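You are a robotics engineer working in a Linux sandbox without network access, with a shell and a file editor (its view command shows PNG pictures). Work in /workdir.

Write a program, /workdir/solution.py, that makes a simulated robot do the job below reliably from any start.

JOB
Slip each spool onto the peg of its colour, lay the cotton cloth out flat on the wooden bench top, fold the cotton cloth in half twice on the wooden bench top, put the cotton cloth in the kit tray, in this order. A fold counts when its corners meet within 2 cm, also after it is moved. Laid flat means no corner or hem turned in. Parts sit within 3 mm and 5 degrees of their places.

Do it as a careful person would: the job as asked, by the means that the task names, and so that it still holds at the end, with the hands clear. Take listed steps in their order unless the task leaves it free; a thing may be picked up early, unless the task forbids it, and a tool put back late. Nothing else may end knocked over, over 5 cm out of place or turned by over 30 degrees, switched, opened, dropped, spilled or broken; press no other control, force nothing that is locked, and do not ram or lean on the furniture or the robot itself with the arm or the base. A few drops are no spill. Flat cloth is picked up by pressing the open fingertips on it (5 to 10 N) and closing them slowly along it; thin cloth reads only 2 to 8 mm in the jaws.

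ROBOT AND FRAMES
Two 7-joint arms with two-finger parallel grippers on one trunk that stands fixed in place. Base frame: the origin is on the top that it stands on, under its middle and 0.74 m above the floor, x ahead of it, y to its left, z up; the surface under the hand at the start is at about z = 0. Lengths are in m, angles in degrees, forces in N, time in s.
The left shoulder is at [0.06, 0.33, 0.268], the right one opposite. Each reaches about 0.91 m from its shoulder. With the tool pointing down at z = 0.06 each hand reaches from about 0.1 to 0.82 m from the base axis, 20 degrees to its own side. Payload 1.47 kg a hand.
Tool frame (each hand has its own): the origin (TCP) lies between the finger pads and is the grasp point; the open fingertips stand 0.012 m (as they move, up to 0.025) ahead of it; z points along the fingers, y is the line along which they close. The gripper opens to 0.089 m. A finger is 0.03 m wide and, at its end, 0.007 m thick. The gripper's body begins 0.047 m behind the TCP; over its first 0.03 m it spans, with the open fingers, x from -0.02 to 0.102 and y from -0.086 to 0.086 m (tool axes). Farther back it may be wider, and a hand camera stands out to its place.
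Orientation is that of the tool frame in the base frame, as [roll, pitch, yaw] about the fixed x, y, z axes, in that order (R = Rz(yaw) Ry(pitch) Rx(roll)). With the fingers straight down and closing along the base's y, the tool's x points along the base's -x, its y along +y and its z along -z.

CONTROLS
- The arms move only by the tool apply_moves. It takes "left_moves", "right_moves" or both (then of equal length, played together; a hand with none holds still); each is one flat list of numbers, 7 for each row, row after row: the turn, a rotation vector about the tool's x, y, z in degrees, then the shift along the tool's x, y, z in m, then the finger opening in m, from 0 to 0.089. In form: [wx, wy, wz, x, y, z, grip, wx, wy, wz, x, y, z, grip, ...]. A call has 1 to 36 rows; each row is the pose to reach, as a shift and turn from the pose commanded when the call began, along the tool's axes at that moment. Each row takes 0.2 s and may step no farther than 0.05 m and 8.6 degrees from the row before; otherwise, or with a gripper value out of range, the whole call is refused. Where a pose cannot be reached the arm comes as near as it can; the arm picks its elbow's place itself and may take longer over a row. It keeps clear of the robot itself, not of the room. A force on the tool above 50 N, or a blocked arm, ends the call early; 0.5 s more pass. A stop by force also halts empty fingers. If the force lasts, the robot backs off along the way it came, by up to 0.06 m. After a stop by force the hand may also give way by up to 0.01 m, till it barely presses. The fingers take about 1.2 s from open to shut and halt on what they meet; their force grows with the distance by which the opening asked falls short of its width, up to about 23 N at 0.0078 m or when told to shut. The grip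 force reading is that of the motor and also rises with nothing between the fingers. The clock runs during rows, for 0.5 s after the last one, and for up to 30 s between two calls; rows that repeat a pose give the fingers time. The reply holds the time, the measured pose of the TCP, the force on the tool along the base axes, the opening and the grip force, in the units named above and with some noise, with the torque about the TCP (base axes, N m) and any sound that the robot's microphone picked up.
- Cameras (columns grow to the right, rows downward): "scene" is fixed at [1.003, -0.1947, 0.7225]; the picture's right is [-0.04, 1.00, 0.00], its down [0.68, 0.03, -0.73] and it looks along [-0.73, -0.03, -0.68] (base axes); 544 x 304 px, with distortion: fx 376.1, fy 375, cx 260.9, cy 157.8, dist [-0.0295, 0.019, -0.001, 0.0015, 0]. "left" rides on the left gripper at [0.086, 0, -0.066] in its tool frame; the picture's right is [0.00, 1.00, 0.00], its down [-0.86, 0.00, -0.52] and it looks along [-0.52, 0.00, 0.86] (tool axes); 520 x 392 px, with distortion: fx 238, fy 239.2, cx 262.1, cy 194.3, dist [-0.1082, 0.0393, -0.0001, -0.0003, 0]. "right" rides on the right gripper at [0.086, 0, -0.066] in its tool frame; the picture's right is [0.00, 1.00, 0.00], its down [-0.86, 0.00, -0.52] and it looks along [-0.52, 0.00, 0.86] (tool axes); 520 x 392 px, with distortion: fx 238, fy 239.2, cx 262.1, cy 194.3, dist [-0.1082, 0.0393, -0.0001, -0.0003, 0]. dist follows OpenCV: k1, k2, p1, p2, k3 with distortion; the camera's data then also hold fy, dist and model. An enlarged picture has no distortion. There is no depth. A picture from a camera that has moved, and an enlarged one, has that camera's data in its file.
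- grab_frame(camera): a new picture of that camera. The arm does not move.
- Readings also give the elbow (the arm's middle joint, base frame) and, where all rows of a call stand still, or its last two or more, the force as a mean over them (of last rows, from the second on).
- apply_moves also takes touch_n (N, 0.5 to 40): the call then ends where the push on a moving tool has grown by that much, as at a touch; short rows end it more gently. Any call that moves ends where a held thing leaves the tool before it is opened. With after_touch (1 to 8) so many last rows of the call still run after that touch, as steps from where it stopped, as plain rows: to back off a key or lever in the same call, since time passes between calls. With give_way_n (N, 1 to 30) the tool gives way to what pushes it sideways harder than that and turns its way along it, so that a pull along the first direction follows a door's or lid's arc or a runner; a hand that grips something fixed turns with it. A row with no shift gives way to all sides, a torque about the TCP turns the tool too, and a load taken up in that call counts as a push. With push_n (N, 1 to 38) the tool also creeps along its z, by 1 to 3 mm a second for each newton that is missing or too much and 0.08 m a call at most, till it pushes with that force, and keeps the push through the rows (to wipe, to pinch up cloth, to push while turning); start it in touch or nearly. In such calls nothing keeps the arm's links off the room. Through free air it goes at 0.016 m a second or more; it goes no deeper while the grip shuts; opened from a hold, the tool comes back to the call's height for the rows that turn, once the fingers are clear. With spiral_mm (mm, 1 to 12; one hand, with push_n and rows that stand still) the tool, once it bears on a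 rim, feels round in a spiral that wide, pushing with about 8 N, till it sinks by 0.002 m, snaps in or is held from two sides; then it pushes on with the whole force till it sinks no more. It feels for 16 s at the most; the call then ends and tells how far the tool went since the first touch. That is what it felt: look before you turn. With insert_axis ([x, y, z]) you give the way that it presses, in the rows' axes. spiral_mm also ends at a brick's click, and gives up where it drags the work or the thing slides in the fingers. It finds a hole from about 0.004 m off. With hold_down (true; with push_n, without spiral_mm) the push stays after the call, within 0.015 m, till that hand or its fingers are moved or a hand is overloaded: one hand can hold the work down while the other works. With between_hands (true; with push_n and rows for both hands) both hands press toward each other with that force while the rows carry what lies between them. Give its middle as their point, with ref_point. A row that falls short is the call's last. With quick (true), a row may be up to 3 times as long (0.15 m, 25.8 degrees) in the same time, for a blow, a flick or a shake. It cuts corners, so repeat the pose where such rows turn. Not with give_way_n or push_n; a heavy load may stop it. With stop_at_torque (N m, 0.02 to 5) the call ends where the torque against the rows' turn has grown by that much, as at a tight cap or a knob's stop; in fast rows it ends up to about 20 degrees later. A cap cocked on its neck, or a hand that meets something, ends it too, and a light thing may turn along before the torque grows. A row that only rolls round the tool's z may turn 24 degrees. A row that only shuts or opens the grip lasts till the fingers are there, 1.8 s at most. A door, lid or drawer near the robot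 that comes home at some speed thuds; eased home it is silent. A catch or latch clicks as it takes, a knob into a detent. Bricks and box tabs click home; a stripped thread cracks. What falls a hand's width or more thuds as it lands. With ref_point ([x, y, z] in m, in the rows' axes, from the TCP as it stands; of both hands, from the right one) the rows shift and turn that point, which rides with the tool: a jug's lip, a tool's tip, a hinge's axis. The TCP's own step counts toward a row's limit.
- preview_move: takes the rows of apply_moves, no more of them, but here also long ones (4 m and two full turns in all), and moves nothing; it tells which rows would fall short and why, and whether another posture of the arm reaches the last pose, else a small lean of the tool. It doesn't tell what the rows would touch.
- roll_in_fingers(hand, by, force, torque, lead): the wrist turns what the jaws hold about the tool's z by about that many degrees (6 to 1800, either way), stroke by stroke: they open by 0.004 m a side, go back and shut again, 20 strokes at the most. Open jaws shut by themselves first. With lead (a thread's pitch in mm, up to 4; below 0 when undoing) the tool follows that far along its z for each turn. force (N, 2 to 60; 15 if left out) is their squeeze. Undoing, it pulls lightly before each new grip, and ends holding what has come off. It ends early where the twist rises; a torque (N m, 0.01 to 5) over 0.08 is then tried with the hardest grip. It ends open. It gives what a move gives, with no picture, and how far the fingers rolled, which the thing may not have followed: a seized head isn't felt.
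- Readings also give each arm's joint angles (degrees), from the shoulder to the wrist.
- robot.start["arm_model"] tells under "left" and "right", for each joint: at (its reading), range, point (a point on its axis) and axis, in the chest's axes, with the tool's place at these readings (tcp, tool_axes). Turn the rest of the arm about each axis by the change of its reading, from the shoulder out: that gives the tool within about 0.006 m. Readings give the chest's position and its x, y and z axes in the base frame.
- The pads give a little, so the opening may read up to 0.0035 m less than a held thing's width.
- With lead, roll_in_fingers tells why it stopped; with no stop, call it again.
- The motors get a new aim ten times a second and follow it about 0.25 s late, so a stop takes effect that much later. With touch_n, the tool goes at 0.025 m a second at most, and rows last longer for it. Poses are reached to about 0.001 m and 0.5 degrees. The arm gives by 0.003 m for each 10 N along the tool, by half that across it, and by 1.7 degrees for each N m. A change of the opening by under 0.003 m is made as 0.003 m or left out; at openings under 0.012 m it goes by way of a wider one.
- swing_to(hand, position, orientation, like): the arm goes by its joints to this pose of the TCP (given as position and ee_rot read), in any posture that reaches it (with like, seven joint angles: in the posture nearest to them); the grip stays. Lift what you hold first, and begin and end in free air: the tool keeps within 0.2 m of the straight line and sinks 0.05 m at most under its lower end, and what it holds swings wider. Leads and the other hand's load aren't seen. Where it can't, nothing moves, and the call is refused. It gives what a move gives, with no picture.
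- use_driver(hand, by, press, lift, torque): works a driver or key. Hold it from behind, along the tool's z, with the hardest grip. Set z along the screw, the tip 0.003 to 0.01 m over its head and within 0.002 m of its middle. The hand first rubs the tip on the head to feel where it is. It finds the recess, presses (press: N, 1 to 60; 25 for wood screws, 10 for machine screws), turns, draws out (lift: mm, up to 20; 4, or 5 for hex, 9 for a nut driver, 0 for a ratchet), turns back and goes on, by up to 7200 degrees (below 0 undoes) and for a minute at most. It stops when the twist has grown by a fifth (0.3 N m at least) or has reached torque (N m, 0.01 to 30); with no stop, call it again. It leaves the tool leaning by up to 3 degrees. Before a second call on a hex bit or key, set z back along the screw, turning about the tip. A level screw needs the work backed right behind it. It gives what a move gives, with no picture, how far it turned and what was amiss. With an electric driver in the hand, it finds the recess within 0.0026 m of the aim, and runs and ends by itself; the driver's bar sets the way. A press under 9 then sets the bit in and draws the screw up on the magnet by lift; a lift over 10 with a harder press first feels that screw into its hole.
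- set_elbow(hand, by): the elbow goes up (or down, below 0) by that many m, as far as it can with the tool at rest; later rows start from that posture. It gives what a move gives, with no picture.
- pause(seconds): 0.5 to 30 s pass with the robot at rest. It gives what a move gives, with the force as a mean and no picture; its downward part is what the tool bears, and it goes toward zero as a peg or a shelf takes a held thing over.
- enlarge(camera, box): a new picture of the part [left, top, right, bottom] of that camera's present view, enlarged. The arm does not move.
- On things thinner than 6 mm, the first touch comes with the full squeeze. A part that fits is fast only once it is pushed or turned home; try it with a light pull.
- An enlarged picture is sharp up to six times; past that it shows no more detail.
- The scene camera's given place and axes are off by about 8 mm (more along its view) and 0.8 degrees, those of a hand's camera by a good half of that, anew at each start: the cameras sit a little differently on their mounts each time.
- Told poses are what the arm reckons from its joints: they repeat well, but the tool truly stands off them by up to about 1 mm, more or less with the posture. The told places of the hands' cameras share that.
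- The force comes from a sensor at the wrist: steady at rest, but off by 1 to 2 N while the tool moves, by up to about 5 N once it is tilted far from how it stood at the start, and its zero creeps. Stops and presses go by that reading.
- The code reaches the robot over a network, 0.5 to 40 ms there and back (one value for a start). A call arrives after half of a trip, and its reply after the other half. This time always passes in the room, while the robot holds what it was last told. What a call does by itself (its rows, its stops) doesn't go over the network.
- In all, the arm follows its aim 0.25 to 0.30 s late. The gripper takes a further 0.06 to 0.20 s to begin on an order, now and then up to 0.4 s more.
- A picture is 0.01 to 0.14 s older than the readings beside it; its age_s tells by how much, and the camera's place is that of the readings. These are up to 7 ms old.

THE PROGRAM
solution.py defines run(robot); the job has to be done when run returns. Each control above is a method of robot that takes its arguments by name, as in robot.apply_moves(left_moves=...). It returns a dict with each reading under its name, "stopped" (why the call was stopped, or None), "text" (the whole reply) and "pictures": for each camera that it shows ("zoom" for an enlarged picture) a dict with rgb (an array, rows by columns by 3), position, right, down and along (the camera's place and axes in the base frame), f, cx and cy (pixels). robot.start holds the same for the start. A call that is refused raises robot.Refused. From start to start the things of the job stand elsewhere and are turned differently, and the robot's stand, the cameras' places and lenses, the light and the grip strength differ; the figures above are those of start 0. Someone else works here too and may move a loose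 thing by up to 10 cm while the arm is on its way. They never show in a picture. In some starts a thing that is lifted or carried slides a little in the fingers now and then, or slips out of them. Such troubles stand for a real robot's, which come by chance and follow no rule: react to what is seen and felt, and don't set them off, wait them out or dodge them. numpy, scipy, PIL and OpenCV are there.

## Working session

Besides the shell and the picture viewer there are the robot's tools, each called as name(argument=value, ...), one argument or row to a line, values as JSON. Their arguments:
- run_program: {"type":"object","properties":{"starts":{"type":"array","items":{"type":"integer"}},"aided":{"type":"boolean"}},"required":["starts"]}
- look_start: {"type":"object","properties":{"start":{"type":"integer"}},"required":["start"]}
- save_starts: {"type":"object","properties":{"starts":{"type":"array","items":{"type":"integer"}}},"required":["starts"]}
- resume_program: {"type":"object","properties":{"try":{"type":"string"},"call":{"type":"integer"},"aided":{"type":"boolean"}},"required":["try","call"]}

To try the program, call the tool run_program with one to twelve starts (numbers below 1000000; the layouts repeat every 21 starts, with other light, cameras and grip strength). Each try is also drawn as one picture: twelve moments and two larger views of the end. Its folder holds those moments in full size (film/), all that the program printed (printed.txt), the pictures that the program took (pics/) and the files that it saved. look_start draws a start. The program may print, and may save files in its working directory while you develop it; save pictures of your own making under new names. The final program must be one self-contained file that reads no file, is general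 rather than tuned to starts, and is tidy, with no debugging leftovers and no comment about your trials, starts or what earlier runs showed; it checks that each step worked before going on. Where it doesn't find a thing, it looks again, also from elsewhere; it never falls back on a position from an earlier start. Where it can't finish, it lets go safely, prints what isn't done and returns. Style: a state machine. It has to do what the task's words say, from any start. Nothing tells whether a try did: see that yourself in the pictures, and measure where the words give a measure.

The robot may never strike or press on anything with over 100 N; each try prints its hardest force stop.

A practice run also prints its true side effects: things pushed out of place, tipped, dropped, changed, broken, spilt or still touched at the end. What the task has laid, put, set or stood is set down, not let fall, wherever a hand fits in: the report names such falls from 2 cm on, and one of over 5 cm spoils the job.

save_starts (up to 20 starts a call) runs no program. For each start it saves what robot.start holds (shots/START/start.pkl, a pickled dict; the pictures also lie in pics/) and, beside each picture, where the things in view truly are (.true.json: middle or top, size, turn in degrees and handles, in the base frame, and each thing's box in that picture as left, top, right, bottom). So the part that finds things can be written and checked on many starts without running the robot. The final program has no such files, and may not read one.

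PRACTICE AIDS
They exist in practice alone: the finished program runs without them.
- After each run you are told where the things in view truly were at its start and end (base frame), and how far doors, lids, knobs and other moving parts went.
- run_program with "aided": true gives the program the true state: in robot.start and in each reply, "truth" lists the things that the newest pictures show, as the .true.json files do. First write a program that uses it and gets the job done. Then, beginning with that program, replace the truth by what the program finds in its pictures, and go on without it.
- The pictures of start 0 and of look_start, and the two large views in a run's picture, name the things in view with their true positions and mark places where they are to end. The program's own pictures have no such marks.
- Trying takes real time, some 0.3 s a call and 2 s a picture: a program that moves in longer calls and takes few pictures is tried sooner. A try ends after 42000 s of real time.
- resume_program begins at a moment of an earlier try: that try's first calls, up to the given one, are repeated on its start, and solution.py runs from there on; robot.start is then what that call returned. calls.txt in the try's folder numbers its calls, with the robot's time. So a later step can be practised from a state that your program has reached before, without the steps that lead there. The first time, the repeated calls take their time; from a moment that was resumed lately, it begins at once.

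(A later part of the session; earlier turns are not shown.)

View /workdir/dev/v.png

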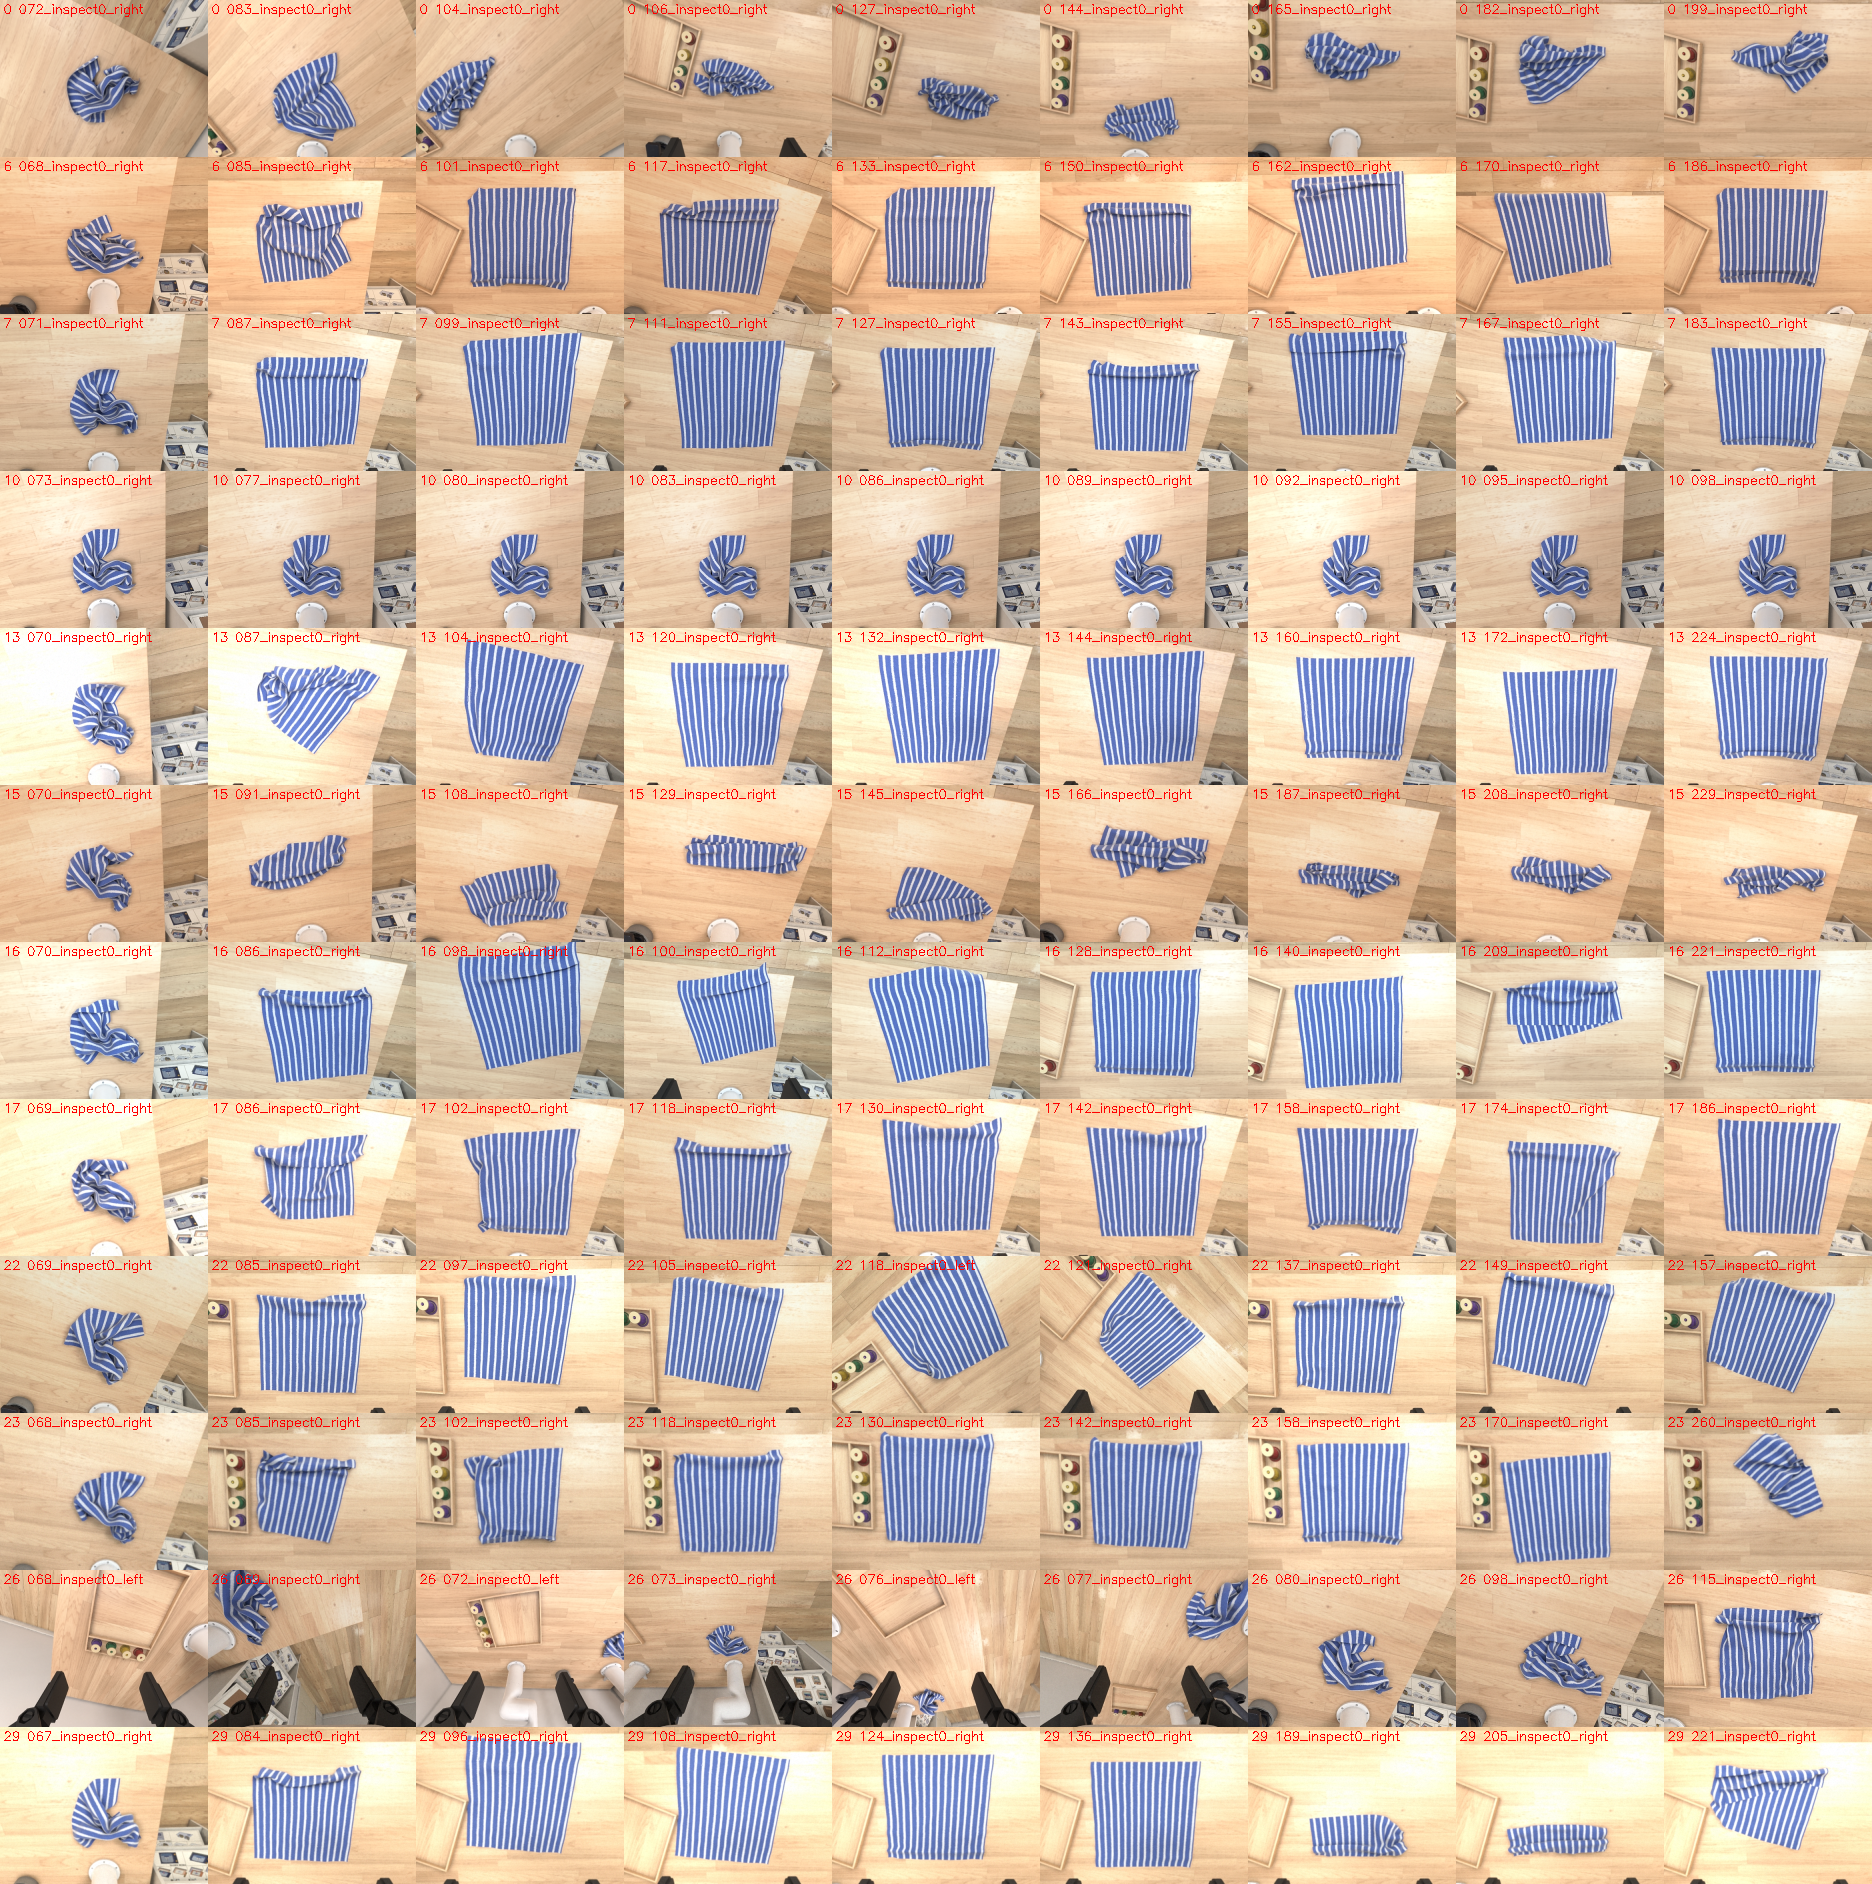

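```bash
cd /workdir; for s in 0 6 15 26 29 10; do echo "== $s"; grep -h SURVEY runs/027_start$s/log.txt | cut -c1-80; grep -B3 "^TROUBLE" runs/027_start$s/log.txt | grep -v "^PINCH\|^LAY_BY\|^--\|^GATHER\|^SECOND" | cut -c1-250 | head -14; done
```

```text
== 0
SURVEY front 617 right -823 tray [436, 24] cloth [206, -631] {'left': ([0, -1, -
  [93] t=150.3 l p=[0.1758, -0.2538, 0.3657] o=[90, 1, -1] F=[-0.4, -2.6, 0.1] w=0.002 gf=23.1 j=[75, 27, 6, 59, -3, 93, -10]  
  [93] t=150.3 r p=[0.1547, -0.4848, 0.3648] o=[90, -18, 29] F=[-0.5, 2.6, -0.3] w=0.002 gf=22.8 j=[-28, -31, -22, 120, -4, 122, 45]  
TROUBLE the arm fell short ['spread:1623', 'spread:1238', 'g:1754', 'lay_by:1283', 'go:315'] ('IK', 'left', [0.282, -0.382, 0.034], [0.01, 0.41, -0.91], [73.0, -15.0, 0.0, 125.0, 0.0, 65.0, 161.0])
  [116] t=192.2 l p=[0.1564, -0.2439, 0.3641] o=[90, 0, 0] F=[-0.2, -0.6, -0.5] w=0.0027 gf=22.9 j=[70, 25, 15, 62, -6, 94, -6]  
  [116] t=192.2 r p=[0.1645, -0.4956, 0.3506] o=[90, -22, 35] F=[-0.9, 0.9, 0.2] w=0.0027 gf=23.2 j=[-18, -24, -32, 118, -4, 123, 46]  
TROUBLE the arm fell short ['spread:1623', 'spread:1238', 'g:1754', 'lay_by:1283', 'go:315'] ('gap', (-0.002), 'arms', (0.085), [25, 2], 'wall', [(0.165), (-0.002)], [[0.18, -0.24, 0.36], [0.18, -0.49, 0.36]])
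  [154] t=272.1 l p=[0.167, -0.2388, 0.3652] o=[90, 0, 0] F=[-0.1, -0.6, -0.9] w=0.0056 gf=15.8 j=[68, 23, 16, 64, -7, 92, -7]  
  [154] t=272.1 r p=[0.1549, -0.4996, 0.3657] o=[90, -15, 26] F=[-1.0, 1.1, 0.2] w=0.002 gf=22.9 j=[-38, -30, -16, 120, -3, 118, 39]  
TROUBLE the arm fell short ['spread:1623', 'spread:1238', 'g:1754', 'lay_by:1283', 'go:315'] ('gap', (-0.01), 'arms', (0.51), [6, 6], 'wall', [(0.096), (-0.01)], [[0.44, 0.33, 0.24], [0.35, -0.34, 0.4]])
STATE smooth t 435.6 real 3558
  [227] t=438.9 l swing p=[0.2174, -0.2229, 0.1599] o=[177, 0, 0] F=[0.2, 0.3, -1.0] w=0.0888 gf=0.0 j=[73, 24, 1, 97, 0, 59, 71]  
SMOOTH failed None
TROUBLE swing_to was refused: it found no way there; nothing moved ['smooth:1628', 'g:1754', 'smooth:1342', 'reach:386', 'swing:351', '_logged:1697', 'call:170'] ('gap', (-0.015), 'arms', (0.52), [2, 2], 'wall', [(0.097), (-0.015)], [[0.44, 0.33, 0.2
STATE smooth t 443.0 real 3578
== 6
SURVEY front 573 right -519 tray [374, 345] cloth [206, -332] {'left': ([-2, 5, 
  [195] t=380.5 l p=[0.1152, -0.1925, 0.3671] o=[105, 0, 0] F=[0.4, -0.5, -0.5] w=0.002 gf=27.8 j=[59, 12, 29, 81, -6, 89, 13]  STOP stopped in row 8 (right hand): the arm was blocked (forearm on something outside); the commanded pose is now t
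  [195] t=380.5 r p=[0.195, -0.4772, 0.3664] o=[105, -28, 37] F=[0.0, 0.0, -0.4] w=0.002 gf=27.7 j=[0, -22, -42, 114, -1, 128, 42]  STOP stopped in row 8 (right hand): the arm was blocked (forearm on something outside); the commanded pose is now t
TROUBLE stopped in row 8 (right hand): the arm was blocked (forearm on something outside); the commanded pose is now the measured one ['spread:1623', 'spread:1238', 'g:1754', 'lay_by:1283', 'go:315'] ('gap', (-0.005), 'arms', (0.07), [21, 3], 'wall',
== 15
SURVEY front 573 right -569 tray [331, 289] cloth [281, -375] {'left': ([1, 2, -
  [80] t=126.0 l p=[0.1392, -0.2307, 0.3657] o=[98, 0, 0] F=[0.1, -1.9, 0.3] w=0.0028 gf=12.8 j=[65, 21, 23, 69, -8, 91, 5]  
  [80] t=126.0 r p=[0.1669, -0.5232, 0.3645] o=[98, -16, 30] F=[-0.2, 2.0, -0.4] w=0.0028 gf=25.8 j=[-5, -30, -42, 114, -7, 121, 43]  
TROUBLE the arm fell short ['spread:1623', 'spread:1238', 'g:1754', 'lay_by:1283', 'go:315'] ('gap', (-0.004), 'arms', (0.073), [23, 3], 'wall', [(0.165), (-0.004)], [[0.15, -0.23, 0.36], [0.19, -0.51, 0.36]])
  [118] t=203.7 l p=[0.1392, -0.2303, 0.3648] o=[98, 0, 0] F=[0.3, -0.5, -0.3] w=0.002 gf=26.0 j=[72, 21, 14, 68, -5, 92, 2]  
  [118] t=203.7 r p=[0.1677, -0.5263, 0.3648] o=[98, -11, 21] F=[-0.4, 0.4, 0.8] w=0.0025 gf=8.7 j=[-15, -35, -32, 119, -9, 114, 41]  
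TROUBLE the arm fell short ['spread:1623', 'spread:1238', 'g:1754', 'lay_by:1283', 'go:315'] ('gap', (-0.0), 'arms', (0.076), [23, 3], 'wall', [(0.165), (-0.0)], [[0.15, -0.21, 0.36], [0.19, -0.53, 0.36]])
  [155] t=286.5 l p=[0.1399, -0.2345, 0.3654] o=[98, 0, 0] F=[-0.5, 0.1, 0.0] w=0.0025 gf=4.7 j=[76, 21, 8, 67, -3, 92, 2]  
  [155] t=286.5 r p=[0.1671, -0.5225, 0.3648] o=[98, -11, 21] F=[0.0, 0.3, 0.0] w=0.0025 gf=25.9 j=[-16, -35, -31, 119, -9, 114, 41]  
TROUBLE the arm fell short ['spread:1623', 'spread:1238', 'g:1754', 'lay_by:1283', 'go:315'] ('gap', (-0.002), 'arms', (-0.002), [12, 26], 'wall', [(0.165), (0.032)], [[0.35, -0.25, 0.15], [0.36, -0.28, 0.45]])
  [176] t=325.0 l p=[0.1449, -0.2402, 0.3651] o=[98, 0, 0] F=[-0.6, -0.1, -0.4] w=0.0028 gf=7.3 j=[77, 23, 7, 64, -3, 93, 1]  
  [176] t=325.0 r p=[0.1658, -0.5153, 0.3656] o=[98, -13, 23] F=[-0.3, 0.3, 0.5] w=0.0036 gf=7.5 j=[-16, -34, -31, 119, -8, 116, 42]  
TROUBLE the arm fell short ['spread:1623', 'spread:1238', 'g:1754', 'lay_by:1283', 'go:315'] ('IK', 'left', [0.369, -0.234, 0.034], [0.08, 0.4, -0.91], [61.0, -15.0, 0.0, 125.0, 0.0, 65.0, 140.0])
  [197] t=361.2 l p=[0.1543, -0.2287, 0.3658] o=[98, 0, 0] F=[0.1, -1.1, 0.1] w=0.0045 gf=25.7 j=[71, 21, 13, 68, -5, 92, 1]  
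  [197] t=361.2 r p=[0.1887, -0.5215, 0.367] o=[98, -10, 18] F=[-0.2, 1.3, 0.7] w=0.0031 gf=25.7 j=[-17, -34, -28, 119, -8, 112, 43]  
== 26
SURVEY front 617 right -469 tray [372, 359] cloth [216, -280] {'left': ([3, 2, 1
  [88] t=140.5 l p=[0.2742, -0.2084, 0.0885] o=[130, 1, -1] F=[1.4, -1.0, 2.5] w=0.0029 gf=5.1 j=[66, 29, 2, 102, -2, 48, 20]  STOP stopped in row 3 (right hand): the arm was blocked; the commanded pose is now the measured one
  [88] t=140.5 r p=[0.2506, -0.3521, 0.0826] o=[98, -11, 28] F=[-0.1, -0.3, -0.2] w=0.0108 gf=23.1 j=[-13, -22, -16, 166, 16, 60, 44]  STOP stopped in row 3 (right hand): the arm was blocked; the commanded pose is now the measured one
TROUBLE stopped in row 3 (right hand): the arm was blocked; the commanded pose is now the measured one ['spread:1623', 'spread:1238', 'g:1754', 'lay_by:1277', 'go:315'] ('gap', (-0.016), 'arms', (0.048), [21, 19], 'wall', [(0.165), (-0.016)], [[0.29,
  [158] t=293.7 r p=[0.3526, -0.1053, 0.0307] o=[-90, 0, 0] F=[0.2, -0.6, -0.3] w=0.0497 gf=0.1 j=[37, 5, 1, 150, 0, 24, -53]  
TROUBLE the arm fell short ['spread:1623', 'spread:1238', 'g:1754', 'lay_by:1276', 'g:1754', 'pinch:1166', 'go:315'] ('gap', (-0.003), 'arms', (0.079), [21, 21], 'wall', [(0.107), (0.119)], [[0.25, 0.14, 0.09], [0.28, -0.19, 0.09]])
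  [163] t=303.7 r p=[0.351, -0.1048, 0.0314] o=[-90, 0, 0] F=[0.0, -0.5, -0.1] w=0.05 gf=0.0 j=[36, 5, 1, 150, -1, 25, -52]  
TROUBLE the arm fell short ['spread:1623', 'spread:1238', 'g:1754', 'lay_by:1276', 'g:1754', 'pinch:1166', 'go:315'] ('gap', (-0.003), 'arms', (0.079), [21, 21], 'wall', [(0.107), (0.119)], [[0.25, 0.14, 0.09], [0.28, -0.19, 0.09]])
  [168] t=313.3 r p=[0.3511, -0.1054, 0.0315] o=[-90, 0, 0] F=[0.1, -0.6, -0.2] w=0.0504 gf=0.0 j=[36, 5, 2, 150, 0, 25, -53]  
TROUBLE the arm fell short ['spread:1623', 'spread:1238', 'g:1754', 'lay_by:1276', 'g:1754', 'pinch:1166', 'go:315'] ('gap', (-0.003), 'arms', (0.079), [21, 21], 'wall', [(0.108), (0.119)], [[0.25, 0.14, 0.09], [0.28, -0.19, 0.09]])
== 29
SURVEY front 615 right -519 tray [365, 340] cloth [262, -335] {'left': ([0, -2, 
  [160] t=298.5 r p=[0.355, -0.0536, 0.0211] o=[68, 1, 3] F=[-1.0, -0.9, 4.9] w=0.0703 gf=1.1 j=[39, 11, 3, 145, 2, 21, 153] push_n=7 
TROUBLE the fingers did not get both layers ['fold_twice:1639', 'g:1754', 'second:1472', 'g:1754', 'gather:1496'] ('IK', 'right', [0.352, -0.067, 0.146], [0.05, 0.11, -0.99], [62.0, -17.0, -21.0, 144.0, -3.0, 44.0, -159.0])
  [275] t=554.0 r p=[0.4738, -0.1438, 0.0445] o=[-79, 0, 0] F=[-0.5, -0.3, -0.9] w=0.05 gf=0.0 j=[23, 15, 1, 132, 0, 33, -77]  STOP stopped in row 3 (left hand): the force on the tool passed its limit at 59 N (the readings are from after the 
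TROUBLE stopped in row 3 (left hand): the force on the tool passed its limit at 59 N (the readings are from after the stop); the commanded pose is now the measured one ['spread:1623', 'spread:1238', 'g:1754', 'lay_by:1276', 'g:1754', 'pinch:1166', 'g
== 10
SURVEY front 625 right -567 tray [383, 261] cloth [221, -361] {'left': ([-2, 1, 
STATE spread t 110.4 real 447
  [74] t=114.8 l swing p=[0.1712, -0.2972, 0.1603] o=[-167, -12, -3] F=[0.0, 0.8, -0.1] w=0.0884 gf=0.0 j=[77, 36, -1, 78, 14, 67, 83]  
TROUBLE swing_to was refused: it found no way there; nothing moved ['spread:1623', 'spread:1238', 'g:1754', 'lay_by:1272', 'reach:386', 'swing:351', '_logged:1697', 'call:170'] ('gap', (-0.009), 'arms', (0.514), [6, 6], 'wall', [(0.097), (-0.009)], [
STATE spread t 119.0 real 471
  [78] t=123.4 l swing p=[0.1713, -0.2976, 0.1599] o=[-168, -12, -3] F=[-0.2, 0.4, 0.2] w=0.0884 gf=0.1 j=[76, 37, -1, 77, 14, 67, 83]  
TROUBLE swing_to was refused: it found no way there; nothing moved ['spread:1623', 'spread:1238', 'g:1754', 'lay_by:1272', 'reach:386', 'swing:351', '_logged:1697', 'call:170'] ('gap', (-0.008), 'arms', (0.444), [15, 24], 'wall', [(0.088), (-0.008)],
STATE spread t 126.9 real 498
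  [81] t=131.3 l swing p=[0.1714, -0.2977, 0.1606] o=[-168, -12, -3] F=[-0.1, 0.5, 0.1] w=0.0884 gf=0.1 j=[76, 37, -1, 77, 14, 67, 83]  
TROUBLE swing_to was refused: it found no way there; nothing moved ['spread:1623', 'spread:1238', 'g:1754', 'lay_by:1272', 'reach:386', 'swing:351', '_logged:1697', 'call:170'] ('gap', (-0.0), 'arms', (0.511), [6, 6], 'wall', [(0.098), (-0.0)], [[0.4
STATE spread t 133.9 real 521
  [84] t=138.0 l swing p=[0.1701, -0.2981, 0.1605] o=[-167, -12, -3] F=[0.1, 0.2, 0.1] w=0.0884 gf=0.1 j=[76, 37, -1, 77, 14, 67, 83]  
TROUBLE swing_to was refused: it found no way there; nothing moved ['spread:1623', 'spread:1238', 'g:1754', 'lay_by:1272', 'reach:386', 'swing:351', '_logged:1697', 'call:170'] ('gap', (-0.008), 'arms', (0.454), [15, 24], 'wall', [(0.088), (-0.008)],
STATE spread t 140.8 real 542
  [87] t=144.7 l swing p=[0.1699, -0.2977, 0.1603] o=[-168, -12, -3] F=[-0.3, 0.7, 0.2] w=0.0884 gf=0.1 j=[77, 36, -1, 78, 13, 67, 83]  
```

```bash
cd /workdir; wc -l src/*.py dev/*.py | tail -80
```

```text
   421 src/a_arms.py
   218 src/b_sight.py
   110 src/c_kit.py
   140 src/d_outline.py
   130 src/e_bench.py
    96 src/f_spools.py
   251 src/g_cloth.py
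   220 src/h_folds.py
   109 src/i_job.py
     7 dev/dry.py
    24 dev/e1.py
   191 dev/e10.py
   189 dev/e11.py
   185 dev/e12.py
    41 dev/e13.py
   113 dev/e14.py
   123 dev/e15.py
   114 dev/e16.py
   118 dev/e17.py
   125 dev/e18.py
   103 dev/e19.py
    27 dev/e2.py
   135 dev/e20.py
    65 dev/e21.py
    77 dev/e22.py
    83 dev/e23.py
   106 dev/e24.py
    84 dev/e25.py
    40 dev/e3.py
    25 dev/e4.py
    70 dev/e5.py
   115 dev/e6.py
   122 dev/e7.py
   156 dev/e8.py
   185 dev/e9.py
    99 dev/fake.py
    36 dev/fake_old.py
    14 dev/geo.py
    10 dev/hang.py
    10 dev/hang1.py
    91 dev/hooks.py
    55 dev/hooks_old.py
    31 dev/kin.py
    30 dev/kinO.py
    13 dev/lay.py
    17 dev/lays.py
   105 dev/lib0.py
   102 dev/lib12.py
    17 dev/mont.py
    11 dev/notch.py
     8 dev/off.py
    10 dev/offs.py
    35 dev/resume.py
    31 dev/search2.py
    18 dev/search3.py
    16 dev/sheet.py
    13 dev/spr.py
    11 dev/sum.py
     8 dev/t1.py
    14 dev/t2.py
    12 dev/t3.py
    17 dev/t4.py
    12 dev/t5.py
    18 dev/t_cal.py
    19 dev/tags.py
    11 dev/top.py
    24 dev/trace.py
  1905 dev/try.py
    18 dev/vis.py
    26 dev/why.py
     9 dev/world.py
    15 dev/x.py
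    11 dev/zc.py
  7220 total
```

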